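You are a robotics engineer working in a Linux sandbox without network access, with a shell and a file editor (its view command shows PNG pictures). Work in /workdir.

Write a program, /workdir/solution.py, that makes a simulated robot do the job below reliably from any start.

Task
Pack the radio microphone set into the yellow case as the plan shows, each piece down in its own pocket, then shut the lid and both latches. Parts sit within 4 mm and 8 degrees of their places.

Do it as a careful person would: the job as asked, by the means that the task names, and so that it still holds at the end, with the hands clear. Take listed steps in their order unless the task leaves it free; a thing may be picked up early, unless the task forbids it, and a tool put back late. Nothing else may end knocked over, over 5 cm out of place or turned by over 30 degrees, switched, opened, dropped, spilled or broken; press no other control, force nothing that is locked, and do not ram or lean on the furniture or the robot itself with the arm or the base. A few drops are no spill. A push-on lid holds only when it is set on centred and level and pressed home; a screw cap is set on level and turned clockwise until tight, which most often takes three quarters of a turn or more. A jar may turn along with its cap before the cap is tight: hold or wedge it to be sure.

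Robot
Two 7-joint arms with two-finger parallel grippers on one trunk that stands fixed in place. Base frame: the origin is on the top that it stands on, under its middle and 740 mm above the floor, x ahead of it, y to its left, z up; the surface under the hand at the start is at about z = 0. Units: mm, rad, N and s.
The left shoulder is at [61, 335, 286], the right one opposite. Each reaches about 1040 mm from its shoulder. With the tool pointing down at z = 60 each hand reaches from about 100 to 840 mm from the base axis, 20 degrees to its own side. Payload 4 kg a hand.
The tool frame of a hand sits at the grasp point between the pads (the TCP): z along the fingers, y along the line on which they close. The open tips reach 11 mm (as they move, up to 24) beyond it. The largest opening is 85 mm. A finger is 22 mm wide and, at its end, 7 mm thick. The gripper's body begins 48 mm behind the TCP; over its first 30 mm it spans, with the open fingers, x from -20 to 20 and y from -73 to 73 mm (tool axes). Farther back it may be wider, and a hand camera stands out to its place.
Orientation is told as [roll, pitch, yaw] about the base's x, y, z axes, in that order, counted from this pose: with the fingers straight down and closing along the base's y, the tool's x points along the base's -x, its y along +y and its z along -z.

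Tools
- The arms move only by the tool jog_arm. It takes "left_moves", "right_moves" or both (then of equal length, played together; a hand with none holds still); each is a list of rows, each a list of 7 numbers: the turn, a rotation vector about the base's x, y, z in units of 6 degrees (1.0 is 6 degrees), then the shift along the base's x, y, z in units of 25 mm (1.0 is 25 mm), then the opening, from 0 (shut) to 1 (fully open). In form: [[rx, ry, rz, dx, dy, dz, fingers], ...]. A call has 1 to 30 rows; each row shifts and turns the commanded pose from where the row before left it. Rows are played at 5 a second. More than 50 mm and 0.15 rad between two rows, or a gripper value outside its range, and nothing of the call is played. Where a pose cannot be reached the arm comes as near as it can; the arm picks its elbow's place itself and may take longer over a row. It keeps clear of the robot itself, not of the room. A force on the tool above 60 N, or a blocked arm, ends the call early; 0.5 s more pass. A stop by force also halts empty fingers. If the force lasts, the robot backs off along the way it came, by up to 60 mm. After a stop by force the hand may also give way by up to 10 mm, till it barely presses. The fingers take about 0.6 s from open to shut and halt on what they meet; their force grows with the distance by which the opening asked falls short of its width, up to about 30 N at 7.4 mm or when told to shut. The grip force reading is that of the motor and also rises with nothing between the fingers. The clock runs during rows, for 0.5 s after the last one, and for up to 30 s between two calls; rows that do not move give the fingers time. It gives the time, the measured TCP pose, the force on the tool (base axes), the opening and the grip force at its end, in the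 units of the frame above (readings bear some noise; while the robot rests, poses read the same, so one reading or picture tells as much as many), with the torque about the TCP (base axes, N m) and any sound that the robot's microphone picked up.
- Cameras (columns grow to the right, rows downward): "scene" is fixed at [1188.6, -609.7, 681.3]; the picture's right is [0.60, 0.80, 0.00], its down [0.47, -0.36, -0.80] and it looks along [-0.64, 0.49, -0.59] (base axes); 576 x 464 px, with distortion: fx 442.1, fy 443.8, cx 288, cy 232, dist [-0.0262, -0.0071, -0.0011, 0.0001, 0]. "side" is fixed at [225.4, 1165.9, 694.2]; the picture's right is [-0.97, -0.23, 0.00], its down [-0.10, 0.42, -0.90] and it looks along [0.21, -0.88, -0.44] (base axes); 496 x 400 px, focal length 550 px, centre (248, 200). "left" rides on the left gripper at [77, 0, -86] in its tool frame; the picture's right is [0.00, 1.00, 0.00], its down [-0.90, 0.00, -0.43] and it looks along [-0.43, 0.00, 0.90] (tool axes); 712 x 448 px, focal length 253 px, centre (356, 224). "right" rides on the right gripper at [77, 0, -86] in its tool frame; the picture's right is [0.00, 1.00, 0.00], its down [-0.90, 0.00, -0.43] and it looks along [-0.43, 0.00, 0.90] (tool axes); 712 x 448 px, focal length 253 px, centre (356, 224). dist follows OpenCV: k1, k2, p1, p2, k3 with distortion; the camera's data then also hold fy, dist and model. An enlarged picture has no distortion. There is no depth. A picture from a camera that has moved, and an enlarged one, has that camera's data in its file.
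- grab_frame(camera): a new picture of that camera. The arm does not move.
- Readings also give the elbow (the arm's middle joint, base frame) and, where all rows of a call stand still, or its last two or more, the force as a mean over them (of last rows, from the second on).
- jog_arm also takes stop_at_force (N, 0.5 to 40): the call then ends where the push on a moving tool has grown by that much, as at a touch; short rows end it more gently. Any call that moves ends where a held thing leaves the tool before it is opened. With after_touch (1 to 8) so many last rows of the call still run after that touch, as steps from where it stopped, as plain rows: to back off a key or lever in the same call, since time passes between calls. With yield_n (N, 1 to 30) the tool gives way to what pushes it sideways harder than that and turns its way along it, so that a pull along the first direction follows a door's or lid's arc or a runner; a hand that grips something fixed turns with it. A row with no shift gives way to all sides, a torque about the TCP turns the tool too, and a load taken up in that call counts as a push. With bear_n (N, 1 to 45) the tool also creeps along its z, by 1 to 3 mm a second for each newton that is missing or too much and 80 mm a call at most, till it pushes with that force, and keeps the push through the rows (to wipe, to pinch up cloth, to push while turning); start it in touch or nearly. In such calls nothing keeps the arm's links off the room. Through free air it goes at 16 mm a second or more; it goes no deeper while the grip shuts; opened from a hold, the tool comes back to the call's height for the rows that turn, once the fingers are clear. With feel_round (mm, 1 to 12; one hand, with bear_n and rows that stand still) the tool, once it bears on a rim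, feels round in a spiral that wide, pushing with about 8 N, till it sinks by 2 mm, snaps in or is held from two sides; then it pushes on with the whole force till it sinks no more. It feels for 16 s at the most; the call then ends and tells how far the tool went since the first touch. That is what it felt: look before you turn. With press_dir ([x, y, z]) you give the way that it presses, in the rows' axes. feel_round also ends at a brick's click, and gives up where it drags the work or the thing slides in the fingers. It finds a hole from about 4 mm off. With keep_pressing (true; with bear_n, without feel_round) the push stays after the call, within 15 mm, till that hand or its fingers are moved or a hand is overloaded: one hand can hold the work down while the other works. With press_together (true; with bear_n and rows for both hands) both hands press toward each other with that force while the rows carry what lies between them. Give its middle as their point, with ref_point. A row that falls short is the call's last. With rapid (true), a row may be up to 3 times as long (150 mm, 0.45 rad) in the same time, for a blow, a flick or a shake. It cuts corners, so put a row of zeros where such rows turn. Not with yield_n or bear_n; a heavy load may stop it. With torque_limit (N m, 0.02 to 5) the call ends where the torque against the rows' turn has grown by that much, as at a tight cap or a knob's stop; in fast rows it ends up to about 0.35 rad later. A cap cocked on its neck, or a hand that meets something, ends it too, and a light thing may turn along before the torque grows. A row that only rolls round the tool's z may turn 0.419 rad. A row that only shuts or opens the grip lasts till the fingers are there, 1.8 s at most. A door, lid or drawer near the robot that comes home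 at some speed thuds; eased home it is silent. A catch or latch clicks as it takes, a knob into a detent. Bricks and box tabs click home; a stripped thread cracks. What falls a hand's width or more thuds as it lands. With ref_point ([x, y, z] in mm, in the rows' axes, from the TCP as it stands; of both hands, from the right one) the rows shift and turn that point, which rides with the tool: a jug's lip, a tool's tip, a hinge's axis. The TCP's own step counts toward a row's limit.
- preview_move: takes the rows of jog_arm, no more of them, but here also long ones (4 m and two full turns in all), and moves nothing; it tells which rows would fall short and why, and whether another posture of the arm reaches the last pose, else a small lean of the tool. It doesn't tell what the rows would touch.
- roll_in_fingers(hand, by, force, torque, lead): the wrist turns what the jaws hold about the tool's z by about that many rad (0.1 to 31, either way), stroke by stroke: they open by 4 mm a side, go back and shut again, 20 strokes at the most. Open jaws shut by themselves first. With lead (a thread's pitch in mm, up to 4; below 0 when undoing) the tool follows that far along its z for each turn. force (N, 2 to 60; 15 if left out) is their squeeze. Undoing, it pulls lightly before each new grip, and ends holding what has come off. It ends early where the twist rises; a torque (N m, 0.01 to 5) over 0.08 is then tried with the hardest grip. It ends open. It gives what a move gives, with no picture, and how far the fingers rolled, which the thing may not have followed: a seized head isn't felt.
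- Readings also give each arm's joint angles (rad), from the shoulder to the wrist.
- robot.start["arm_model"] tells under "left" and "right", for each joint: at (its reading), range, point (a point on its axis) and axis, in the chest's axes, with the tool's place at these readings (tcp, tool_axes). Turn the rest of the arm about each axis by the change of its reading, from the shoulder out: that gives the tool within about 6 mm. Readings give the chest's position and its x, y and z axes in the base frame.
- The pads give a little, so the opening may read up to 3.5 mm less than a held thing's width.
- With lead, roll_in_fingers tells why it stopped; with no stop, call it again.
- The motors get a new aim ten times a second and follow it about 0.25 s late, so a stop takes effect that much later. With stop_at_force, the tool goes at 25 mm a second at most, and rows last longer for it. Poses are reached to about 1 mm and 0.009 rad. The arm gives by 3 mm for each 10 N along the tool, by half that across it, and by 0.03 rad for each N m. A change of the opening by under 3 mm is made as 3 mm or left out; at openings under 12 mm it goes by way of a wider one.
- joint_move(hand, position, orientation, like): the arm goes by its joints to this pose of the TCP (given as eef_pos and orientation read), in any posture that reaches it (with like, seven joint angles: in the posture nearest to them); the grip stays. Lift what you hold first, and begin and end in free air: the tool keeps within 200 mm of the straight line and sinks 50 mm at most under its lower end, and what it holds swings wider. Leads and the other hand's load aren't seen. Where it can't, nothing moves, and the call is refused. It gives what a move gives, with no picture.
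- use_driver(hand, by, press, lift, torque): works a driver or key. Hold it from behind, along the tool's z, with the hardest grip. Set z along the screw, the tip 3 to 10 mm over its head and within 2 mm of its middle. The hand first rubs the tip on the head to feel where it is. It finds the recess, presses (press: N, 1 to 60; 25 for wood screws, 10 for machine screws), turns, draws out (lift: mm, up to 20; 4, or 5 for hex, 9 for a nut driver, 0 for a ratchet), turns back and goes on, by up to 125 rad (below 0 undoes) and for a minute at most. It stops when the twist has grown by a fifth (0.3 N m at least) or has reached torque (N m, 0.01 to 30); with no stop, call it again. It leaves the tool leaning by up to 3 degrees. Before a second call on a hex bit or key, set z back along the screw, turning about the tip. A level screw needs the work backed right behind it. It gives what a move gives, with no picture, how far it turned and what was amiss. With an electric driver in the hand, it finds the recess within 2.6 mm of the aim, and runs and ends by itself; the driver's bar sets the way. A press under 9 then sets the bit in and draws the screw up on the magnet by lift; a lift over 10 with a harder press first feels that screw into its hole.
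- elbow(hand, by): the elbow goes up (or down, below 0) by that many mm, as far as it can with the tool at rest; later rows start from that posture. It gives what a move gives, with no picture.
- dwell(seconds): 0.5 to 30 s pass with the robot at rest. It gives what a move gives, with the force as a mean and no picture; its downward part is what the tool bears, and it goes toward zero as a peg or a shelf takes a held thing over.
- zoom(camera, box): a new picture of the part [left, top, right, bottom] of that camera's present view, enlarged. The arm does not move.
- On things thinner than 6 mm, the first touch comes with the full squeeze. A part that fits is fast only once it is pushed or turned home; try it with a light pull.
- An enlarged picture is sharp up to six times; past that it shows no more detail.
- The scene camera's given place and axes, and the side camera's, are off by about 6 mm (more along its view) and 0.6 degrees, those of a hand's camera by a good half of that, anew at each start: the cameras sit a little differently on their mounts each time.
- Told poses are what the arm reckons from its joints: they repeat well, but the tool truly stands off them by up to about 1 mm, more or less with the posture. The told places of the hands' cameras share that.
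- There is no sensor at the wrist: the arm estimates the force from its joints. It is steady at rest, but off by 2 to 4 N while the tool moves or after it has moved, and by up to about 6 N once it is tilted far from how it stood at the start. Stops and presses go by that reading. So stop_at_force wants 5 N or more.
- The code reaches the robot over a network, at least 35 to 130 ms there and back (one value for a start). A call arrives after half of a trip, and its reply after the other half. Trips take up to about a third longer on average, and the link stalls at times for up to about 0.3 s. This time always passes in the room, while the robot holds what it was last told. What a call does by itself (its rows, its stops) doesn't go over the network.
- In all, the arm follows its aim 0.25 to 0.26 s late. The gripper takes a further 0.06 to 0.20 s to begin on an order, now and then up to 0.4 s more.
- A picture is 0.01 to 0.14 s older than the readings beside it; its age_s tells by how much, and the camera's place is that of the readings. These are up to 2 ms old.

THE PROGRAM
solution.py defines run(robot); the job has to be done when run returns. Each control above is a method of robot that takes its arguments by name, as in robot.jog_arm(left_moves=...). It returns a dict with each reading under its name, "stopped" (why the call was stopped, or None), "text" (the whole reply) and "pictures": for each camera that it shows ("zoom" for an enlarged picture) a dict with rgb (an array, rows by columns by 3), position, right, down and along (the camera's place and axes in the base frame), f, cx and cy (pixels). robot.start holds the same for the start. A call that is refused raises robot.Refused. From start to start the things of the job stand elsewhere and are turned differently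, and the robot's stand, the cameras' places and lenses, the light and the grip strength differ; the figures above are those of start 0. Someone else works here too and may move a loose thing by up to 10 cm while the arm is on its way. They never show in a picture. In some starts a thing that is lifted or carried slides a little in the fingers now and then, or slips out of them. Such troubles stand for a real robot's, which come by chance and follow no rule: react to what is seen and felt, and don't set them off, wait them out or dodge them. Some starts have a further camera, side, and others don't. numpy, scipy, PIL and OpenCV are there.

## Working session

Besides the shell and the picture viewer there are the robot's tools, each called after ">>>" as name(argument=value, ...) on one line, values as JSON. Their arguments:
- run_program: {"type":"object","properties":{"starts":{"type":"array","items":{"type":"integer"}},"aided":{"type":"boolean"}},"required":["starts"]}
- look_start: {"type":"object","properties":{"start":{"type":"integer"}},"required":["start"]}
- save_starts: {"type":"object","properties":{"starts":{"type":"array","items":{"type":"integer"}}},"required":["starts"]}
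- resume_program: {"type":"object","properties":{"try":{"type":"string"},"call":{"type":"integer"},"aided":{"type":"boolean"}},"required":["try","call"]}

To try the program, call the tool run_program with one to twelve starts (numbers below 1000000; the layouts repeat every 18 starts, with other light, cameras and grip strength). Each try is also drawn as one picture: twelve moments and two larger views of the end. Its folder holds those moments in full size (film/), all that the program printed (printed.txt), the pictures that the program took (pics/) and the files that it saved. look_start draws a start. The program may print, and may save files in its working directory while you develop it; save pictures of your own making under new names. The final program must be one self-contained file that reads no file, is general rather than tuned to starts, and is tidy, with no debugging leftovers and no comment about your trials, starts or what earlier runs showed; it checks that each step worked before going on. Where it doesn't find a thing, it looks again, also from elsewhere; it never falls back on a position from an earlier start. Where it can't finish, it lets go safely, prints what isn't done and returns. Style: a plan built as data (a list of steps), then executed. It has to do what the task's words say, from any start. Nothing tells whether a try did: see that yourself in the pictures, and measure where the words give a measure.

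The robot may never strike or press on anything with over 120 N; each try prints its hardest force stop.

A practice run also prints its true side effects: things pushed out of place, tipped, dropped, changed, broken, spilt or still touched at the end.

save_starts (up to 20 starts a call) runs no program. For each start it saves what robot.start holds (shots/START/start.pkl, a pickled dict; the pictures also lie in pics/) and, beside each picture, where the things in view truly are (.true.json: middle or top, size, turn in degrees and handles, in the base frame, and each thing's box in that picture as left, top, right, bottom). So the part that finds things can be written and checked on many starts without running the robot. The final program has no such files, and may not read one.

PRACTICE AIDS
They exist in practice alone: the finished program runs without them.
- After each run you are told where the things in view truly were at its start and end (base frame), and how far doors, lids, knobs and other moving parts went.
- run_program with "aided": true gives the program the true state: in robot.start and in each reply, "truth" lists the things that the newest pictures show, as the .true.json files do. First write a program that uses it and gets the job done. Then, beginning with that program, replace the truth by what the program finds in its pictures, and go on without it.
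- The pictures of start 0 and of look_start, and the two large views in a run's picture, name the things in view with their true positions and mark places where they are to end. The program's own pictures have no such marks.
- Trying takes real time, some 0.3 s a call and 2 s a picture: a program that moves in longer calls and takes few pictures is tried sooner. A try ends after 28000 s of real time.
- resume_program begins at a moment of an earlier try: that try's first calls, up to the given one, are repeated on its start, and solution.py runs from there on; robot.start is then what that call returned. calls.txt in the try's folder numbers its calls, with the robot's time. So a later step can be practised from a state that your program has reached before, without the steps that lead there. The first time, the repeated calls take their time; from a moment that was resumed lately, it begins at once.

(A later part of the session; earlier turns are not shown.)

```bash
cd /workdir && cat src/c_arm.py src/d_grasps.py src/e_pictures.py
```

```text
# ---------------------------------------------------------------- arms and routes

WRIST = 310.0                                                       # from the TCP back to the wrist
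JOINT_SPARE = np.array([0.15, 0.1, 0.15, 0.05, 0.15, 0.06, 0.12])   # kept from the ends of the joints' ranges
ELBOW_BEND = 0.3                                                    # the least bend of a stretched arm
LINK_RADIUS = 47.0
ROUTE_GAP, LINK_GAP = 22.0, 10.0

Route = namedtuple("Route", "poses joints")


class Arm:
    """An arm's kinematics, and how its controller follows a path of the tool."""

    def __init__(self, side, start):
        model = start["arm_model"][side]
        chest = Frame(start["chest position"], np.transpose(start["chest axes"]))
        self.at = np.array(model["at"])
        self.points = chest(model["point"])
        self.hinges = unit(np.array(model["axis"]) @ chest.axes.T)
        self.tool = chest @ Frame(model["tcp"], np.transpose(model["tool_axes"]))
        self.low, self.high = np.transpose(model["range"]) + np.outer([1, -1], JOINT_SPARE)
        self.low[3] = ELBOW_BEND
        self.skew = np.cross(np.eye(3), self.hinges[:, None])
        self.square = self.skew @ self.skew
        self.shoulder = np.r_[self.points[0, :2], self.points[1, 2]]
        self.upper, self.fore = np.linalg.norm(np.diff(self.points[1::2], axis=0), axis=1)
        self.base = rod("arm base", self.shoulder * (1, 1, 0), self.shoulder + 50 * UP, 48)
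        self.swing = np.sign(self.hinges[0, 2])                      # the first joint's sense about z
        self.twist = -np.sign(self.hinges[6] @ self.tool.axes[:, 2])  # the last joint's, with the fingers down

    def forward(self, joints):
        """The joints' points and axes, the TCP and the tool's axes."""
        change = (joints - self.at)[:, None, None]
        turns = np.eye(3) + np.sin(change) * self.skew + (1 - np.cos(change)) * self.square
        total = np.empty((8, 3, 3))
        total[0] = np.eye(3)
        for i in range(7):
            np.dot(total[i], turns[i], out=total[i + 1])
        links = np.diff(np.r_[np.zeros((1, 3)), self.points, self.tool.origin[None]], axis=0)
        points = np.cumsum(np.einsum("nij,nj->ni", total, links), axis=0)
        return points[:7], np.einsum("nij,nj->ni", total[:7], self.hinges), points[7], total[7] @ self.tool.axes

    def correction(self, joints, origin, axes):
        """The least change of the joints toward a tool frame, the error before it, and the free motions."""
        points, hinges, tcp, now = self.forward(joints)
        off = axes @ now.T
        error = np.r_[(origin - tcp) / 300, (off - off.T)[[2, 0, 1], [1, 2, 0]] / 2]
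        lever = (tcp - points) / 300
        sweep = hinges[:, [1, 2, 0]] * lever[:, [2, 0, 1]] - hinges[:, [2, 0, 1]] * lever[:, [1, 2, 0]]
        jacobian = np.r_[sweep.T, hinges.T]
        inverse = np.linalg.solve(jacobian @ jacobian.T + 3e-4 * np.eye(6), jacobian).T
        return inverse @ error, np.linalg.norm(error), np.eye(7) - inverse @ jacobian

    def follow(self, joints, poses):
        """The joint angles along closely spaced poses, or None where the arm cannot keep to them."""
        low, high = np.minimum(self.low, joints - 0.02), np.maximum(self.high, joints + 0.02)
        track = []
        for origin, axes in zip(poses[:, :3], tool_axes(poses)):
            change, error, _ = self.correction(joints, origin, axes)
            joints = joints + change
            if error > 0.2 or np.abs(change).max() > 0.35 or (joints < low).any() or (joints > high).any():
                return None
            track.append(joints)
        return np.array(track)

    def bearing(self, pose):
        return np.arctan2(*(self.wrist(pose) - self.shoulder)[1::-1])

    def wrist(self, pose):
        return pose[:3] - WRIST * Frame.of_tool(pose).axes[:, 2]

    def elbow_up(self, poses):
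        """Elbows and wrists at poses with the elbow on top, the arm's stretch, and whether the joints allow it."""
        fingers = tool_axes(poses)[:, :, 2]
        wrists = poses[:, :3] - WRIST * fingers
        stretch = np.linalg.norm(wrists - self.shoulder, axis=1)
        along = unit(wrists - self.shoulder)
        foot = (self.upper ** 2 - self.fore ** 2 + stretch ** 2) / (2 * stretch)
        rise = np.sqrt(np.maximum(self.upper ** 2 - foot ** 2, 0))
        elbows = self.shoulder + foot[:, None] * along + rise[:, None] * unit(UP - along[:, 2:] * along)
        bend = np.arccos(np.clip((unit(elbows - self.shoulder) * unit(wrists - elbows)).sum(1), -1, 1))
        nod = np.arccos(np.clip((unit(wrists - elbows) * fingers).sum(1), -1, 1))
        return elbows, wrists, stretch, (bend > self.low[3] + 0.03) & (bend < self.high[3] - 0.03) & (nod < self.high[5] - 0.02)

    def posture(self, pose):
        """The joint angles with the elbow on top for a pose, or None."""
        bearing, frame = self.bearing(pose), Frame.of_tool(pose)
        for last in (0.0, 2.1, -2.1):
            joints = np.array([self.swing * bearing, 0.5, 0, 1.4, 0, 1.2, last])
            if np.trace(self.forward(joints)[3].T @ frame.axes) < 0.5:
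                continue
            for step in range(40):
                change, error, free = self.correction(joints, frame.origin, frame.axes)
                if step < 32:
                    change = change + free @ (0.4 * np.array([self.swing * bearing - joints[0], 0, -joints[2], 0, 0, 0, 0]))
                joints = joints + change * min(1, 0.4 / max(np.abs(change).max(), 1e-9))
            joints[::2] = wrap(joints[::2])
            if error < 0.01 and (joints > self.low).all() and (joints < self.high).all():
                return joints
        return None

    def solids(self, joints, opening):
        """The whole arm as an obstacle."""
        points, _, tcp, axes = self.forward(joints)
        tool = Frame(tcp, axes)
        corners = [points[1], points[3], points[5], tool((0, 0, -100))]
        links = [rod("arm", a - 30 * unit(b - a), b + 30 * unit(b - a), 50) for a, b in zip(corners, corners[1:])]
        return [self.base, *links,
                block("arm", tool, (-20, -opening / 2 - 14, -45), (20, opening / 2 + 14, tip_reach(opening))),
                block("arm", tool, (-22, -76, -100), (22, 76, -20)),
                block("arm", tool, (0, -52, -170), (103, 52, -76))]


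class Space:
    """The room that one arm has to move in."""

    def __init__(self, arm, solids):
        self.arm = arm
        self.for_links = Solids(solids)
        self.for_hand = Solids([*solids, arm.base])

    def gaps(self, poses, spheres):
        """The clearance of spheres that ride on the tool, at each pose."""
        centres = np.einsum("nij,kj->nki", tool_axes(poses), spheres[:, :3]) + poses[:, None, :3]
        return self.for_hand.clearance(centres, spheres[:, 3])

    def link_gaps(self, elbows, wrists):
        share = np.linspace(0, 1, 13)[:, None]
        upper = self.arm.shoulder + share[3:] * (elbows - self.arm.shoulder)[:, None]
        fore = elbows[:, None] + share[1:] * (wrists - elbows)[:, None]
        return self.for_links.clearance(np.concatenate([upper, fore], axis=1), LINK_RADIUS)

    def arm_gaps(self, poses):
        """The links' clearance at poses with the elbow on top (below 0 where out of reach), and the stretch."""
        elbows, wrists, stretch, allowed = self.arm.elbow_up(poses)
        return np.where(allowed, self.link_gaps(elbows, wrists), -1.0), stretch

    def trace(self, joints, poses):
        """The joint angles after straight legs through poses, or None if the arm jams or its links hit something."""
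        track = self.arm.follow(joints, between(poses))
        if track is None:
            return None
        points = np.array([self.arm.forward(q)[0] for q in np.r_[track[:-1:2], track[-1:]]])
        gaps = self.link_gaps(points[:, 3], points[:, 5])
        return track[-1] if gaps.min() >= min(LINK_GAP, gaps[0] - 1) else None

    def free(self, poses, spheres):
        """Whether the hand keeps well clear on the way; near the ends it may be as close as it is there."""
        way = between(poses)
        gaps = self.arm_gaps(way)[0]
        if gaps.min() < min(LINK_GAP, gaps[0] - 1):
            return False
        gaps = self.gaps(way, spheres)
        run = np.r_[0, np.cumsum(np.linalg.norm(np.diff(way[:, :3], axis=0), axis=1))]
        need = np.minimum(ROUTE_GAP, np.minimum(gaps[0] - 2 + 0.08 * run, gaps[-1] - 2 + 0.08 * (run[-1] - run)))
        return gaps[-1] > 0 and (gaps >= need).all()

    def windings(self, joints, start, goal):
        """The goal with each yaw that the wrist can turn to from here."""
        swing = self.arm.bearing(goal) - self.arm.bearing(start)
        turns = sorted(wrap(goal[5] - start[5]) + 2 * np.pi * np.arange(-1, 2), key=abs)
        return [np.r_[goal[:5], start[5] + by] for by in turns
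                if abs(joints[6] + self.arm.twist * (by - swing)) < np.pi + 0.4]

    def ways(self, start, goal, loaded, count):
        """Lists of corner poses from start to goal: plain ones first, then detours, short and low ones first."""
        def raised(pose, height, along_tool=False):
            way = unit(self.arm.wrist(pose) - pose[:3]) if along_tool else UP
            return shifted(pose, way * max(height - pose[2], 0) / way[2])

        def effort(poses):
            poses = np.array(poses)
            return np.linalg.norm(np.diff(poses[:, :3], axis=0), axis=1).sum() + loaded * 2 * poses[:, 2].max()

        top = max(start[2], goal[2])
        found = [[start, raised(start, h), raised(goal, h), goal] for h in (top, top + 50, 250, 390) if h >= top]
        dice = np.random.default_rng(0)
        for _ in range(count):
            height = dice.uniform(min(start[2], goal[2], 200), 420)
            a, b = (raised(pose, height * dice.choice([1, 1, 0.7, 0]), dice.random() < 0.5) for pose in (start, goal))
            shares = np.sort(dice.uniform(0.1, 0.9, dice.integers(1, 3)))
            aside = dice.normal(0, 130, 2)
            vias = []
            for share, turned in zip(shares, np.sort(np.clip(shares + dice.normal(0, 0.4, len(shares)), 0, 1))):
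                via = np.r_[a[:2] + share * (b[:2] - a[:2]) + aside + dice.normal(0, 70, 2), height, a[3:] + turned * (b[3:] - a[3:])]
                if not loaded:
                    via[3:5] *= dice.integers(2)
                vias.append(via)
            found.append([start, a, *vias, b, goal])
        return [[start, goal]] + sorted(found, key=effort)

    def route(self, joints, start, goal, spheres, loaded=False, detours=150, approved=lambda poses: True):
        """A clear way that the arm can follow, or None."""
        goals = self.windings(joints, start, goal)
        patience = 10
        for options in zip(*(self.ways(start, end, loaded, detours) for end in goals)):
            for poses in options:
                if self.free(poses, spheres):
                    arrival = self.trace(joints, poses)
                    if arrival is not None and approved(poses[1:]):
                        return Route(poses[1:], arrival)
                    patience -= 1
                    if not patience:
                        return None
        return None
# ---------------------------------------------------------------- choosing how to take and place a piece

HOVER = 75.0            # how far above its grasp the hand looks at a piece, and how far it lifts it
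CARRY_BOTTOM = 104.0    # the height of a carried piece's underside over the case
LET_GO = 8.0            # how much wider than the piece the fingers open where they set it down
TILTS = np.radians([0, 12, -12, 24, -24, 35, -35, 45, -45])

Grasp = namedtuple("Grasp", "frame width twist cost")   # the closing fingers turn the piece by twist
Target = namedtuple("Target", "frame floor cost")       # the finger tips have to stay above floor
Transfer = namedtuple("Transfer", "hand piece grasp target opening rise")


def grasp_at(centre, heading, tilt, width, below):
    """The tool frame whose pads straddle a point and reach that far below it."""
    axes = turn(pitch=tilt, yaw=heading) @ DOWN
    beyond = (below - 11 * abs(np.sin(tilt))) / np.cos(tilt)
    return Frame(centre - axes[:, 2] * (tip_reach(width) - beyond), axes)


def fallen_grasps(piece):
    """The ways to take a piece however it lies, in its own frame."""
    kind, up = piece.kind, piece.frame.axes[2]
    size = np.array([2 * MIC_RADIUS - 1] * 3 if kind.form == "mic" else kind.size, float)
    if kind.form == "box":
        sides = [(across, width) for across, width in zip(np.eye(3), size) if width <= WIDEST_GRIP]
    else:
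        axis = np.eye(3)[0 if kind.form == "mic" else 2]
        level = unit(np.cross(axis, up + 1e-6))
        sides = [(spin(angle * axis) @ level, size[1]) for angle in np.radians(range(0, 180, 30))]
        sides = [side for side in sides if abs(side[0] @ up) < 0.3] + [(axis, size[2])] * (kind is TIN)
    found = []
    for (side, width), sign, tilt, short in itertools.product(sides, (1, -1), TILTS, (-6, 2, 10)):
        if abs(side @ up) < 0.72:
            across = sign * side
            along = spin(tilt * across) @ unit(across * (up @ across) - up)
            axes = np.c_[np.cross(across, along), across, along]
            depth = max(short, np.abs(along) @ size / 2 - 42 + short)
            for aside in (0, 12, -12) if piece.turns > 2 else (0,):
                tip = (15.0 * (kind.form == "mic"), 0, 0) + axes @ (aside, 0, -depth)
                cost = (tilt / 0.6) ** 2 + 3 * abs(side @ up) + short / 3 + abs(aside) / 6 + 2
                found.append(Grasp(Frame(tip - along * tip_reach(width), axes), width, 0.0, cost))
    return found


def grasps(piece, awkward):
    """The ways to take a piece from above, in its own frame; awkward ones turn it on the table first."""
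    if piece.turns:
        return fallen_grasps(piece)
    kind = piece.kind
    length, width, height = kind.size
    twists, rolls = (0,), (0,)
    if kind.form == "mic":
        centre, below, rolls = (15, 0, 0), 6, MIC_ROLLS
        sides = [(heading, 2 * MIC_RADIUS - 1, 0) for heading in (0, 180)]
    elif kind.form == "round":
        centre, below = (0, 0, height / 2 - (23 if kind is WINDSHIELD else 12)), 11
        sides = [(heading, width, 0) for heading in range(0, 360, 30)]
    else:
        centre, below, sides = (0, 0, height / 2 - 13), 13, [(0, width, 0), (180, width, 0)]
        sides += [(90, length, 2.5), (270, length, 2.5)] if length <= WIDEST_GRIP else []
        twists = (20, -20, 35, -35) if awkward else (0,)
    found = []
    for (heading, span, cost), tilt, twist, roll in itertools.product(sides, TILTS, twists, rolls):
        if not (twist and span > width):
            frame = grasp_at(np.array(centre, float), np.radians(heading), tilt, span, below + 3 * abs(tilt) * (kind.form != "mic"))
            found.append(Grasp(Frame(axes=turn(roll)) @ frame, span, np.radians(twist), cost + (tilt / 0.3) ** 2 + abs(twist) / 8))
< truncated lines 273-357 >
...es[0][1:])))
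    return found


def load_spheres(piece, held, opening):
    """The hand with a piece in it; held is the piece's frame in the tool's."""
    skin = piece.skin()
    return np.r_[hand_spheres(opening), np.c_[held(skin[:, :3]), skin[:, 3]]]


def rehearse(transfer, solids):
    """The poses that lead to the piece and those that follow, if the arm can go through them all from where it is."""
    hand, piece, grasp = transfer[:3]
    before, after = Space(hand.arm, solids + piece.solids()), Space(hand.arm, solids)
    lift = HOVER * transfer.rise
    way_in = before.route(hand.joints, hand.aim, shifted(taking(piece, grasp), lift), hand_spheres(transfer.opening))
    if way_in is None:
        return None
    hover = way_in.poses[-1]
    fetch = [hover, shifted(hover, -lift), hover]
    joints = after.trace(way_in.joints, fetch)
    if joints is None:
        return None
    put = putting(transfer.target, grasp.frame, grasp.width)
    carry = after.route(joints, hover, over(put, piece.kind, transfer.target),
                        load_spheres(piece, grasp.frame.inverse(), grasp.width), loaded=True)
    if carry is None:
        return None
    above = carry.poses[-1]
    leave = [above, np.r_[put[:3], above[3:]], above]
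    return None if after.trace(carry.joints, leave) is None else (way_in.poses, fetch[1:] + carry.poses + leave[1:])
# ---------------------------------------------------------------- pictures and edge fitting

HUES = {"red": (1, 13), "orange": (27, 9), "gold": (42, 12), "yellow": (51, 9), "green": (130, 32), "blue": (219, 20)}
STRONG_EDGE = {"light": 0.22, "tint": 0.3}      # the step across an edge that counts in full


class Picture:
    """A picture with its camera; a hand's picture also knows where the fingers hide the view."""

    def __init__(self, shot, mount=None, tool=None, opening=None):
        self.rgb = shot["rgb"]
        self.told = Frame(shot["position"], np.c_[shot["right"], shot["down"], shot["along"]])
        self.mount, self.tool, self.opening = mount or Frame(), tool, opening
        self.focal = np.float32([shot["f"], shot.get("fy") or shot["f"]])
        self.centre = np.float32([shot["cx"] - 0.5, shot["cy"] - 0.5])
        self.distortion = shot.get("dist")
        self.size = np.array(self.rgb.shape[1::-1])
        self.cache = {}

    @property
    def camera(self):
        return self.told @ self.mount

    def pixels(self, seen):
        """Pixel positions of points in the camera's frame."""
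        flat = np.clip(seen[..., :2] / np.maximum(seen[..., 2:], 1e-3), -20, 20)
        if self.distortion is not None:
            square = np.minimum((flat ** 2).sum(-1, keepdims=True), 2)
            flat = flat * (1 + self.distortion[0] * square + self.distortion[1] * square ** 2)
        return flat * self.focal + self.centre

    def project(self, points):
        return self.pixels(self.camera.local(points))

    def on_level(self, pixels, height):
        """Where the rays through pixels meet a level plane."""
        camera = self.camera
        rays = np.c_[(np.atleast_2d(pixels) - self.centre) / self.focal, np.ones(len(np.atleast_2d(pixels)))] @ camera.axes.T
        return camera.origin + rays * (height - camera.origin[2]) / np.minimum(rays[:, 2:], -1e-3)

    def scale(self, point):
        """Pixels for each millimetre at a point."""
        return self.focal[0] / max(self.camera.local(point)[2], 20)

    def open_view(self):
        """1 where the picture shows the room, 0 at its border and where the hand is in the way."""
        if "open" not in self.cache:
            mask = np.zeros(self.rgb.shape[:2], np.uint8)
            mask[2:-2, 2:-2] = 1
            if self.tool is not None:
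                spheres = hand_spheres(self.opening)
                seen = self.camera.local(self.tool(spheres[:, :3]))
                ring = np.array([(np.cos(a), np.sin(a), 0) for a in np.arange(10) * np.pi / 5])
                for centre, radius in zip(seen, spheres[:, 3] + 2.2):
                    if centre[2] > radius + 5:
                        edge = centre + radius * ring @ rod("", (0, 0, 0), centre, 1).frame.axes.T
                        cv2.fillConvexPoly(mask, np.round(self.pixels(edge)).astype(np.int32), 0)
            self.cache["open"] = mask.astype(np.float32)
        return self.cache["open"]

    def colours(self):
        """The picture from 0 to 1, with the cast of the light taken out."""
        if "colours" not in self.cache:
            rgb = cv2.GaussianBlur(self.rgb.astype(np.float32) / 255, (0, 0), 0.7)
            some = rgb[::4, ::4].reshape(-1, 3)
            some = some[(some.max(1) > 0.18) & (some.max(1) < 0.97)]
            cast = np.ones(3, np.float32)
            for greyness in (0.6, 0.78):
                grey = some[(some / cast).min(1) > greyness * (some / cast).max(1)]
                if len(grey) > 300:
                    cast = np.median(grey / grey.mean(1, keepdims=True), axis=0)
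            self.cache["colours"] = rgb / cast
        return self.cache["colours"]

    def channel(self, name):
        """The log of the brightness ("light"), or how strongly each pixel has one of HUES (0 to 1)."""
        if name not in self.cache:
            rgb = self.colours()
            if name == "light":
                self.cache[name] = np.log(rgb.mean(2) + 0.05)
            else:
                if "hsv" not in self.cache:
                    self.cache["hsv"] = cv2.split(cv2.cvtColor(rgb, cv2.COLOR_RGB2HSV))
                hue, saturation, value = self.cache["hsv"]
                middle, spread = HUES[name]
                vivid = np.clip((saturation * value / (value + 0.04) - 0.12) / 0.45, 0, 1)
                self.cache[name] = vivid * np.exp(-0.5 * (((hue - middle + 180) % 360 - 180) / spread) ** 4)
        return self.cache[name]

    def slopes(self, name, blur):
        """A channel's gradient, scaled so that a strong edge gives 1 at any blur."""
        key = (name, round(blur, 1))
        if key not in self.cache:
            smooth = cv2.GaussianBlur(self.channel(name), (0, 0), blur)
            gain = np.float32(2.5 * np.hypot(blur, 1.1) / STRONG_EDGE.get(name, STRONG_EDGE["tint"]))
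            self.cache[key] = np.dstack(np.gradient(smooth)[::-1]) * gain
        return self.cache[key]


def sample(image, pixels):
    """An image's values at pixel positions of any shape; 0 outside."""
    flat = pixels.reshape(-1, 2).astype(np.float32)
    padded = np.resize(flat, (len(flat) // 256 + 1, 256, 2))
    values = cv2.remap(image, padded, None, cv2.INTER_LINEAR).reshape(-1, *image.shape[2:])
    return values[:len(flat)].reshape(*pixels.shape[:-1], *image.shape[2:])


# Points on an edge of a thing, the edge's direction, a direction to its outer side, the channel that shows it,
# and whether that channel is higher inside (1), lower inside (-1) or either (0).
Edge = namedtuple("Edge", "points along outward channel sense")
# A thing in a picture: edges(eye) lists its edges as seen from a point in its frame, and place(change) is its
# frame in the camera's after a change of the fitted values.
Sight = namedtuple("Sight", "picture edges place blockers")
Fit = namedtuple("Fit", "change support count")


def traced(picture, edges, frame, blockers):
    """Those points of edges that are in view, with their pixels and outward normals; frame is in the camera's."""
    for edge in edges:
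        seen = frame(edge.points)
        pixels = picture.pixels(seen)
        normals = unit(picture.pixels(frame(edge.points + edge.along)) - pixels)[:, ::-1] * (1, -1)
        normals *= np.sign(((picture.pixels(frame(edge.points + edge.outward)) - pixels) * normals).sum(1, keepdims=True))
        shown = (seen[:, 2] > 15) & (sample(picture.open_view(), pixels) > 0.99)
        if blockers is not None and shown.any():
            shown[shown] = ~blockers.hide(picture.camera.origin, picture.camera(seen[shown]))
        if shown.any():
            yield edge, edge.points[shown], pixels[shown], normals[shown]


def response(picture, edge, pixels, normals, blur):
    """How well the picture shows an edge at these pixels."""
    fall = -(sample(picture.slopes(edge.channel, blur), pixels) * normals).sum(-1)
    return fall * edge.sense if edge.sense else np.abs(fall)


def lattice(*axes):
    return np.array(list(itertools.product(*axes)), float)


def shift_scores(picture, edges, frame, shifts, step, blockers=None):
    """How well a thing's edges lie on the picture's after each of some shifts that are a step apart."""
    camera = picture.camera
    blur = np.clip(0.5 * step * picture.scale(frame.origin), 1, 8).round()
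    total, count = np.zeros(len(shifts)), 0
    local = camera.inverse() @ frame
    for edge, points, _, normals in traced(picture, edges(frame.local(camera.origin)), local, blockers):
        pixels = picture.pixels(np.float32(local(points)) + np.float32(shifts @ camera.axes)[:, None])
        total += np.tanh(np.maximum(response(picture, edge, pixels, np.float32(normals), blur), 0)).sum(1)
        count += len(points)
    return total / (count + 8)


def search(pictures, edges, frames, reach, step, blockers=None, rise=0.0):
    """(score, frame), best first, for the shift of each frame that best lays a thing's edges on those of the pictures."""
    level = np.arange(-reach, reach + 1e-6, step)
    shifts, found = lattice(level, level, np.arange(-rise, rise + 1e-6, step)), []
    for frame in frames:
        scores = np.mean([shift_scores(picture, edges, frame, shifts, step, blockers) for picture in pictures], axis=0)
        found.append((scores.max(), frame.shifted(shifts[np.argmax(scores)])))
    return sorted(found, key=lambda pair: -pair[0])


def locate(pictures, marks, around, reach, swing=np.pi, step=8.0):
    """(score, frame) of the level placement around a frame at which the pictures best show (hues, points, weight) marks."""
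    margin = int(max(np.linalg.norm(points[:, :2], axis=1).max() for _, points, _ in marks) / step) + 1
    count = int(reach / step)
    axis = step * np.arange(-count - margin, count + margin + 1)
    x, y = np.meshgrid(axis + around.origin[0], axis + around.origin[1], indexing="ij")
    yaws = around.yaw + np.arange(-swing, swing, 0.05)
    side = 2 * count + 1
    scores = np.zeros((len(yaws), side, side), np.float32)
    for hues, points, weight in marks:
        layers = [np.dstack([cv2.GaussianBlur(sum(map(p.channel, hues)), (0, 0), 1), np.ones_like(p.open_view())]) * p.open_view()[..., None]
                  for p in pictures]
        for height in np.unique(points[:, 2]):
            level = np.dstack([x, y, np.full_like(x, height)])
            total = sum(sample(layer, picture.project(level)) for picture, layer in zip(pictures, layers))
            plan = total[..., 0] / np.maximum(total[..., 1], 1) * weight / len(points)
            for score, yaw in zip(scores, yaws):
                for i, j, _ in np.round(points[points[:, 2] == height] @ turn(yaw=yaw).T / step).astype(int) + margin:
                    score += plan[i:i + side, j:j + side]
    k, i, j = np.unravel_index(np.argmax(scores), scores.shape)
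    return scores[k, i, j], Frame.flat(x[i + margin, 0], y[0, j + margin], yaws[k])


def edge_offsets(picture, edge, pixels, normals, reach):
    """How far along its normal each point finds its edge, and how clearly."""
    steps = np.arange(-reach - 1.5, reach + 1.51, 0.5)
    line = pixels[:, None] + steps[:, None] * normals[:, None]
    sideways = 1.5 * normals[:, None, ::-1] * (1, -1)
    strength = sum(response(picture, edge, line + side * sideways, normals[:, None], 0.7) for side in (-1, 0, 1)) / 3
    peaks = (strength >= np.roll(strength, 1, 1)) & (strength > np.roll(strength, -1, 1)) & (np.abs(steps) <= reach)
    merit = np.where(peaks, np.sqrt(np.maximum(strength, 0)) * np.exp(-0.5 * (steps / reach) ** 2), 0)
    best, rows = np.argmax(merit, axis=1), np.arange(len(pixels))
    clear = np.where(merit[rows, best] > 0, np.clip(strength[rows, best], 0, 1), 0)
    colours = sum(sample(picture.colours(), line + side * sideways) for side in (-1, 0, 1))
    strength = np.linalg.norm(np.gradient(colours, axis=1), axis=2)
    best = np.clip(np.argmax(strength * (np.abs(steps - steps[best, None]) <= 2), axis=1), 1, len(steps) - 2)
    before, peak, after = (strength[rows, best + i] for i in (-1, 0, 1))
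    between_steps = np.clip(0.5 * (after - before) / np.maximum(2 * peak - before - after, 1e-6), -1, 1)
    return steps[best] + 0.5 * between_steps, clear


def fit(sights, spread, reaches=(3.0, 2.0, 1.2, 1.0)):
    """The change, with the given prior spread, that lays edges on their pictures; reaches are in mm."""
    spread = np.array(spread, float)
    change, support, count = np.zeros(len(spread)), 0.0, 0
    for reach in reaches:
        slopes, offsets, weights, tolerances = [], [], [], []
        for picture, edges, place, blockers in sights:
            frame = place(change)
            nudged = [place(change + 1e-3 * step) for step in np.diag(spread)]
            for edge, points, pixels, normals in traced(picture, edges(frame.inverse().origin), frame, blockers):
                scale = picture.focal[0] / np.median(frame(points)[:, 2])
                width = max(reach * scale, 2.5)
                offset, clear = edge_offsets(picture, edge, pixels, normals, width)
                slopes.append(np.array([((picture.pixels(other(points)) - pixels) * normals).sum(1) * 1e3 for other in nudged]).T)
                offsets.append(offset)
                weights.append(np.where(clear > 0.2, clear, 0))
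                tolerances.append(np.full(len(points), max(0.3 * width, 0.9)))
        if not slopes:
            return Fit(change, 0.0, 0)
        slopes, offsets, weights, tolerances = map(np.concatenate, (slopes, offsets, weights, tolerances))
        trust = min(1.0, 40 * len(sights) / len(offsets))
        step = np.zeros(len(spread))
        for _ in range(6):
            left = (offsets - slopes @ step) / tolerances
            weighted = slopes * (trust * weights / tolerances ** 2 / (1 + left ** 2) ** 1.5)[:, None]
            step = np.linalg.solve(weighted.T @ slopes + np.eye(len(spread)), weighted.T @ offsets - change / spread)
        change = change + step * spread
        count = len(offsets)
        support = np.mean((weights > 0) & (np.abs(offsets - slopes @ step) < 2 * tolerances))
    return Fit(change, support, count)


def nudge(change):
    """A small motion from three shifts and a rotation vector."""
    return Frame(change[:3], spin(change[3:]))


def refine(picture, edges, frame, spread, blockers=None, **options):
    """A thing's frame fitted to one picture, and the fit; spread is about its own axes (shifts, then turns)."""
    local = picture.camera.inverse() @ frame
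    found = fit([Sight(picture, edges, lambda change: local @ nudge(change), blockers)], np.maximum(spread, 1e-6), **options)
    return frame @ nudge(found.change), found
```

```bash
cd /workdir && cat src/f_outlines.py
```

```text
# ---------------------------------------------------------------- how the things look

def loop_edge(corners, channel, sense, spacing=3.0, trim=1.2):
    """Points along a closed convex loop, clear of the corners of its longer sides."""
    corners = np.array(corners, float)
    points, along = [], []
    for a, b in zip(corners, np.roll(corners, -1, axis=0)):
        length = np.linalg.norm(b - a)
        if length > 1:
            count = max(int((length - 2 * trim) / spacing), 1)
            points.append(a + np.outer(trim + (np.arange(count) + 0.5) / count * (length - 2 * trim), (b - a) / length))
            along.append(np.tile((b - a) / length, (count, 1)))
    points = np.concatenate(points)
    return Edge(points, np.concatenate(along), unit(points - corners.mean(0)), channel, sense)


def only(edge, keep, **changes):
    return edge._replace(points=edge.points[keep], along=edge.along[keep], outward=edge.outward[keep], **changes)


def silhouette(vertices, eye, channel, sense, spacing=3.0):
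    """The outline of a convex body."""
    seen = rod("", eye, vertices.mean(0), 1).frame.axes.T @ (vertices - eye).T
    hull = cv2.convexHull((1000 * seen[:2] / np.maximum(seen[2], 1)).T.astype(np.float32).copy(), returnPoints=False)
    return loop_edge(vertices[hull.ravel()], channel, sense, spacing)


def bevelled(half, bevel):
    return np.array([np.multiply(signs, half - bevel * (np.arange(3) != axis))
                     for signs in itertools.product((-1, 1), repeat=3) for axis in range(3)])


def lathed(profile):
    """Vertices of a body of revolution from (z, radius) pairs."""
    return np.concatenate([circle(0, 0, z, radius) for z, radius in profile])


WINDSHIELD_SHAPE = lathed([(-30, 18.9), (-27, 21), (11, 21), (21.8, 18), (28.3, 10.6), (30, 0.5)])
TIN_SHAPE = lathed([(-26, 20.5), (18, 21), (26, 21)])
MIC_BODY = lathed([(-82.3, MIC_RADIUS), (49, MIC_RADIUS)])[:, [2, 0, 1]]
MIC_TAIL = lathed([(-101, MIC_RADIUS), (-82.3, MIC_RADIUS)])[:, [2, 0, 1]]
MIC_HEAD = lathed([(61, 20), (84, 20), (93.5, 17), (99.5, 10), (101, 0.5)])[:, [2, 0, 1]]
MIC_RING = np.concatenate([circle(0, 0, x, 24, 6) for x in (49, 61)])[:, [2, 0, 1]]


def mic_edges(kind, eye):
    body = silhouette(MIC_BODY, eye, kind.tint, 1)
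    clear = ~Solids([rod("", (49, 0, 0), (61, 0, 0), 21)]).hide(eye, body.points, spare=0.5)
    edges = [only(body, clear & (np.abs(body.along[:, 0]) > 0.9))]
    for x, side in ((-82.3, -1), (49, 1)):
        rim = loop_edge(circle(0, 0, x, MIC_RADIUS)[:, [2, 0, 1]], kind.tint, 1)
        facing = (unit(eye - rim.points) * rim.outward).sum(1) > 0.25
        if side < 0 or eye[0] < 47:
            edges.append(only(rim._replace(outward=np.tile([side, 0.0, 0.0], (len(rim.points), 1))), facing))
    if eye[0] > 51:
        ring = loop_edge(MIC_RING[:6], kind.tint, -1, spacing=2.0)
        reach = (ring.points - eye) * ((ring.points[:, 2:] - 12) / (eye[2] - ring.points[:, 2:])) + ring.points
        edges.append(only(ring, (ring.points[:, 2] > 12) & (np.abs(reach[:, 1]) < 9)))
    ring, tail, head = (silhouette(shape, eye, "light", sense, 2.0) for shape, sense in ((MIC_RING, -1), (MIC_TAIL, -1), (MIC_HEAD, 0)))
    return edges + [only(ring, np.abs(ring.points[:, 1]) > 19), only(tail, tail.points[:, 0] < -85), only(head, head.points[:, 0] > 86)]


def piece_edges(kind):
    """A function that lists a piece's edges as seen from a point in its frame."""
    half = np.array(kind.size) / 2

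    def edges(eye):
        if kind.form == "mic":
            return mic_edges(kind, eye)
        if kind is WINDSHIELD:
            return [silhouette(WINDSHIELD_SHAPE, eye, kind.tint, 1)]
        if kind is TIN:
            body = silhouette(TIN_SHAPE, eye, kind.tint, 1)
            out = [only(body, body.points[:, 2] < 14), loop_edge(circle(0, 0, half[2], 21), "light", 0)]
        elif kind.tint == "pale":
            out = [silhouette(bevelled(half, kind.bevel), eye, "light", 0)]
        else:
            out = [silhouette(bevelled(half, kind.bevel), eye, kind.tint, 1)]
        if unit(eye - half * UP)[2] > 0.3:
            if kind.label:
                label = oblong(0, 0, half[2] + 0.2, *kind.label)
                out.append(loop_edge(label, *((kind.tint, -1) if kind.tint in HUES and kind is not TIN else ("light", 1))))
            if kind is RECEIVER:
                out += [loop_edge(circle(x, 0, half[2] + 0.5, 6, 14), "gold", 1) for x in (-54, 54)]
        return out

    return edges


def pocket_rims(pocket):
    """The upper edge of a pocket, in the case frame."""
    kind, frame = pocket.kinds[0], Frame.flat(pocket.x, pocket.y, pocket.yaw, FOAM_TOP)
    if kind.form == "round":
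        return [loop_edge(frame(circle(0, 0, 0, kind.size[0] / 2 + 1.5, 32)), "light", 0)]
    if kind.form == "box":
        return [loop_edge(frame(oblong(0, 0, 0, kind.size[0] + 3, kind.size[1] + 3)), "light", 0, 4.0, 2.5)]
    rims = [loop_edge(frame(oblong(x, 0, 0, length, width)), "light", 0, 5.0, 2.5) for x, length, width in ((-27, 152, 33), (76, 54, 51))]
    return [only(rim, np.abs(frame.local(rim.points)[:, 0] - 49) > 1) for rim in rims]


def joined(edges):
    return Edge(*(np.concatenate([edge[i] for edge in edges]) for i in range(3)), edges[0].channel, edges[0].sense)


def steepness(edge, eye):
    """Above 0 where the inner face of a wall that hangs from an edge shows."""
    inward = np.cross(edge.along, UP)
    inward *= -np.sign((inward * edge.outward).sum(1, keepdims=True))
    return ((eye - edge.points) * inward).sum(1) / np.maximum(eye[2] - edge.points[:, 2], 1)


def open_case_edges(empty):
    """A function that lists the edges of the open case's tray with these pockets empty."""
    rims = joined([rim for pocket in empty for rim in pocket_rims(pocket)]) if empty else None
    foot = loop_edge(oblong(0, 0, FOAM_TOP, 314.6, 234.8), "yellow", -1, 5.0, 6)
    crown = loop_edge(oblong(0, 0, RIM - 1, 317, 236.5), "yellow", -1, 5.0, 6)

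    def edges(eye):
        out = [only(foot, steepness(foot, eye) > 0.03), only(crown, steepness(crown, eye) < -0.03)]
        if rims:
            slope = steepness(rims, eye)
            out += [only(rims, slope > 0.12, sense=-1), only(rims, slope < -0.02, sense=1)]
        return out

    return edges


def shut_case_edges(eye):
    """The outline of the shut case, but for its front and back, where latches, tab and hinges stand out."""
    outline = silhouette(bevelled(np.array([165, 125, 55.0]), 3.0) + 55 * UP, eye, "yellow", 1, 6.0)
    x, y, _ = np.abs(outline.points.T)
    return [only(outline, (y < 115) | (x > 135) | (outline.points[:, 2] > 100) & (x > 40))]


def case_marks():
    """The open case: a yellow rim on tray and lid, and none inside them or round the tray."""
    def ring(length, width, z):
        return loop_edge(oblong(0, 0, z, length, width), None, 0, 30.0).points

    lid = lid_frame(LID_OPEN)
    crest = lid([(x, -250, z) for x in np.linspace(-150, 150, 7) for z in (6, 40)])
    return [(["yellow"], ring(323, 243, RIM), 1.0), (["yellow"], crest.round(), 0.3),
            (["yellow"], ring(275, 195, RIM), -0.7), (["yellow"], ring(375, 295, 0), -0.3)]


def patch(pocket):
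    """Points on the plan's drawing of a piece, clear of its print."""
    length, width = (120, 26) if pocket.kinds[0].form == "mic" else np.multiply(pocket.kinds[0].size[:2], 0.85)
    points = [(x * length / 2 - 22 * (pocket.kinds[0].form == "mic"), y * 0.8 * width / 2, 0) for x in (-0.7, 0, 0.7) for y in (-1, 1)]
    return on_sheet(Frame.flat(pocket.x, pocket.y, pocket.yaw)(points))


def board_marks():
    """The plan: coloured patches on a dark ground."""
    def patches(tint):
        return np.concatenate([patch(pocket) for pocket in POCKETS if pocket.kinds[0].tint in tint]).round()

    ground = on_sheet([(x, y, 0) for x in np.linspace(-135, 135, 7) for y in (-57, 0, 44)]).round()
    return [(["red", "blue"], patches(("red", "blue")), 0.5), (["orange"], patches(("orange",)), 0.3),
            (["green"], patches(("green",)), 0.2), (list(HUES), ground, -0.5)]


def sheet_edges(_):
    """The plan's yellow frame and coloured bars."""
    return [loop_edge(on_sheet(oblong(0, 0, 0, 314, 234)), "yellow", -1, 10.0, 10),
            *(loop_edge(on_sheet(circle(pocket.x, pocket.y, 0, 21.5, 16)), "orange", 1) for pocket in POCKETS if WINDSHIELD in pocket.kinds)]
```

```bash
cd /workdir && cat src/g_finding.py
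```

```text
# ---------------------------------------------------------------- finding things in pictures

Match = namedtuple("Match", "score frame shown")
SURE, LIKELY, FAINT = 0.5, 0.35, 0.3    # scores of a match: believed, worth a closer look, and enough where it is expected
LEGIBLE = 0.45                          # the score of a print that is believed


def hints(picture, tint, known=()):
    """Points over the table at which the picture shows a patch of this tint that could be a piece, outside known solids."""
    light, view = picture.channel("light"), picture.open_view().copy()
    for solid in known:
        corners = picture.camera.local(solid.frame(lattice(*np.outer(solid.half + 2, (-1, 1)))))
        if corners[:, 2].min() > 10:
            cv2.fillConvexPoly(view, cv2.convexHull(picture.pixels(corners).astype(np.int32)), 0)
    if tint == "pale":
        width = int(80 * picture.scale(picture.on_level(picture.centre, 35)[0])) | 1
        raised = cv2.morphologyEx(light, cv2.MORPH_TOPHAT, np.ones((width, width), np.uint8))
        grey = picture.colours().min(2) > 0.7 * picture.colours().max(2)
        masks = [grey & (raised > level) for level in (0.9, 0.6, 0.4, 0.27, 0.17)]
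    else:
        masks = [picture.channel(tint) > 0.35]
    points = []
    for mask in masks:
        mask = cv2.morphologyEx((mask * view).astype(np.uint8), cv2.MORPH_CLOSE, np.ones((3, 3), np.uint8))
        count, labels, stats, centres = cv2.connectedComponentsWithStats(mask)
        for index in range(1, count):
            point = picture.on_level(centres[index], 55 if tint == "pale" else 30)[0]
            scale, (width, height, area) = picture.scale(point), stats[index, 2:]
            if area < max(130 * scale ** 2, 14, 0.2 * width * height) or max(width, height) > 220 * scale:
                continue
            if tint == "pale":
                gap = cv2.distanceTransform((labels != index).astype(np.uint8), cv2.DIST_L2, 3)
                if np.median(light[gap == 0]) - np.percentile(light[(gap > 2) & (gap < 4 + 18 * scale)], 88) < 0.1:
                    continue
            if unit(picture.camera.origin - point)[2] > 0.45 and all(np.linalg.norm(point - other) > 14 for other in points):
                points.append(point)
    return points


def judge(picture, edges, frame, blockers):
    """How well the picture shows a thing at a frame, and what share of its edges is in view."""
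    listed = edges(frame.local(picture.camera.origin))
    count = sum(len(points) for _, points, _, _ in traced(picture, listed, picture.camera.inverse() @ frame, blockers))
    return Match(search([picture], edges, [frame], 0, 1.0, blockers)[0][0], frame, count / sum(len(edge.points) for edge in listed))


def settle(pictures, kind, frame, blockers, spread=(4, 4, 0, 0, 0, 0.12)):
    """A piece's frame fitted to pictures; spread is along and about the base's axes."""
    edges = piece_edges(kind)

    def moved(change):
        return Frame(frame.origin + change[:3], spin(change[3:]) @ frame.axes)

    def sight(picture):
        camera = picture.camera.inverse()
        return Sight(picture, edges, lambda change: camera @ moved(change), blockers)

    found = moved(fit([sight(picture) for picture in pictures], np.maximum(spread, 1e-6)).change)
    scores, _, shown = zip(*(judge(picture, edges, found, blockers) for picture in pictures))
    return Match(np.mean(scores), found, np.mean(shown))


def standing(kind, point, yaw):
    return Frame.flat(*point[:2], yaw) @ rests(kind)[0][0]


def match(picture, kind, near, reach, blockers):
    """The best match for a piece of this kind that stands on the table near a point."""
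    span = 360 if kind.form == "mic" else 180 if kind.text else 1
    frames = [standing(kind, near, yaw) for yaw in np.radians(np.arange(0, span, min(12.0, 800 / kind.size[0])))]
    found = search([picture], piece_edges(kind), frames, reach, max(3.0, reach / 6, 2 / picture.scale(near)), blockers)
    return max((settle([picture], kind, frame, blockers) for _, frame in found[:4]), key=lambda option: option.score)


def match_fallen(pictures, kind, near, known):
    """The best match, in pictures from several sides, for a piece that lies near a point in whatever way."""
    edges, blockers, skin = piece_edges(kind), Solids(known), Piece(kind, Frame()).skin()
    firm = Solids([solid for solid in known if solid.name != "foam"])
    dice = np.random.default_rng(0)

    def possible(frame, overlap):
        return firm.clearance(frame(skin[:, :3])[None], skin[:, 3])[0] > -overlap

    attitudes = [turn(yaw=yaw) @ rest.axes for rest, _ in rests(kind) for yaw in np.radians(range(0, 360, 12))]
    attitudes += list(Rotation.random(300 if kind.form == "round" else 900, 0).as_matrix())
    frames = [Frame(near, axes) for axes in attitudes]
    for step, reach in ((7, 28), (4, 12), (2.5, 5)):
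        found = [frame for _, frame in search(pictures, edges, frames, reach, step, blockers, reach) if possible(frame, 2 * step + 4)]
        frames = [Frame(frame.origin, spin(dice.normal(0, size * step, 3)) @ frame.axes) for frame in found[:30] for size in np.linspace(0, 0.025, 8)]
    options = [settle(pictures, kind, frame, blockers, (3, 3, 3, 0.08, 0.08, 0.08)) for frame in found[:10]]
    return max((option for option in options if possible(option.frame, 6)), key=lambda option: option.score, default=Match(0.0, None, 0.0))


def ink(image):
    """The print in a picture of a label, cropped and at a standard size, with mean 0 and norm 1."""
    rows, columns = (np.flatnonzero(np.sort(image, axis=axis).take(-2, axis=axis) > 0.45 * image.max()) for axis in (1, 0))
    if min(len(rows), len(columns)) < 4:
        return np.zeros((16, 64))
    image = cv2.resize(image[rows[0]:rows[-1] + 1, columns[0]:columns[-1] + 1], (64, 16), interpolation=cv2.INTER_AREA)
    image = cv2.GaussianBlur(image, (0, 0), 1.3)
    return (image - image.mean()) / max(np.linalg.norm(image - image.mean()), 1e-6)


def read_label(picture, kind, frame):
    """How well a piece's print matches as the frame stands, and turned half round."""
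    length, width = np.subtract(kind.label or (58, 20), 2.5)
    x, y = np.meshgrid(np.arange(-length / 2, length / 2, 0.25), np.arange(width / 2, -width / 2, -0.25))
    face = sample(picture.colours(), picture.project(frame(np.dstack([x, y, np.full_like(x, kind.size[2] / 2)])))).max(2)
    seen = ink(np.maximum(np.percentile(face, 75) - face, 0))
    sheet = Image.new("L", (400, 80))
    ImageDraw.Draw(sheet).text((10, 5), kind.text, 255, ImageFont.load_default(48), stroke_width=1)
    printed = ink(np.asarray(sheet, np.float32))
    return (seen * printed).sum(), (seen[::-1, ::-1] * printed).sum()


def oriented(pictures, kind, frame):
    """Of the frames that give a piece the same outline, the one that its print, or the lack of it, tells."""
    def legibility(option):
        facing = [picture for picture in pictures if unit(option.local(picture.camera.origin))[2] > 0.35]
        return max((read_label(picture, kind, option)[0] for picture in facing), default=LEGIBLE)

    if kind.form == "mic":
        return Frame(frame.origin, turn(pitch=-np.arcsin(frame.axes[2, 0]), yaw=frame.yaw))
    if not kind.text:
        return frame
    twins = lattice([0], range(0, 360, 6)) if kind.form == "round" else lattice([0, 180], [0, 180])
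    return max((frame @ Frame(axes=turn(roll, 0, yaw)) for roll, yaw in np.radians(twins)), key=legibility)


def see_held(picture, kind, gripped):
    """How a piece lies in the fingers, as a match in the tool's frame; it may have slid or swung from where it was gripped."""
    edges, camera, tool = piece_edges(kind), picture.camera.inverse(), picture.tool
    down = unit(-tool.axes[2] * (1, 0, 1))
    axes = np.c_[np.cross((0, 1, 0), down), (0, 1, 0), down]
    squash = min(picture.opening / kind.size[1], 1) if kind is WINDSHIELD else 1

    def fitted(slide, swing):
        def moved(change):
            return nudge(np.r_[axes @ (change[:3] + slide * UP), change[3:6] + (0, swing, 0)]) @ gripped

        def seen(change):
            return tool @ Frame(axes=np.diag([1, squash + change[6], 1])) @ moved(change)

        sight = Sight(picture, edges, lambda change: camera @ seen(change), None)
        change = fit([sight], (1.3, 0.8, 2.5, 0.008, 0.015, 0.008, 0.06)).change
        found = judge(picture, edges, seen(change), None)._replace(frame=moved(change))
        return found.score - 0.012 * np.linalg.norm(found.frame.origin - gripped.origin) - 0.1 * bool(swing), found

    options = [fitted(slide, 0) for slide in range(0, 21, 5)]
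    if kind is not WINDSHIELD and max(found.score for _, found in options) < SURE:
        options += [fitted(slide, swing) for slide in (0, 6, 12) for swing in np.radians(range(-30, 31, 4))]
    return max(options, key=lambda option: option[0])[1]


def calibrate(case, pictures):
    """The case's frame, each camera's true seat and the fit, from each hand's pictures of the empty case."""
    edges = open_case_edges(POCKETS)
    spread, sights = [8, 8, 0.03] + [3, 3, 4, 0.005, 0.005, 0.005] * len(pictures), []

    def sight(picture, mount, stray):
        def place(change):
            camera = picture.told.shifted(change[stray:stray + 3]) @ nudge(change[mount:mount + 6])
            return camera.inverse() @ case @ Frame.flat(*change[:3])
        return Sight(picture, edges, place, None)

    for index, own in enumerate(pictures):
        for picture in own:
            sights.append(sight(picture, 3 + 6 * index, len(spread)))
            spread += [0.5, 0.5, 0.5]
    found = fit(sights, spread, (10, 7, 5, 3, 2, 1.2, 1))
    mounts = [nudge(found.change[3 + 6 * index:9 + 6 * index]) for index in range(len(pictures))]
    return case @ Frame.flat(*found.change[:3]), mounts, found
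```

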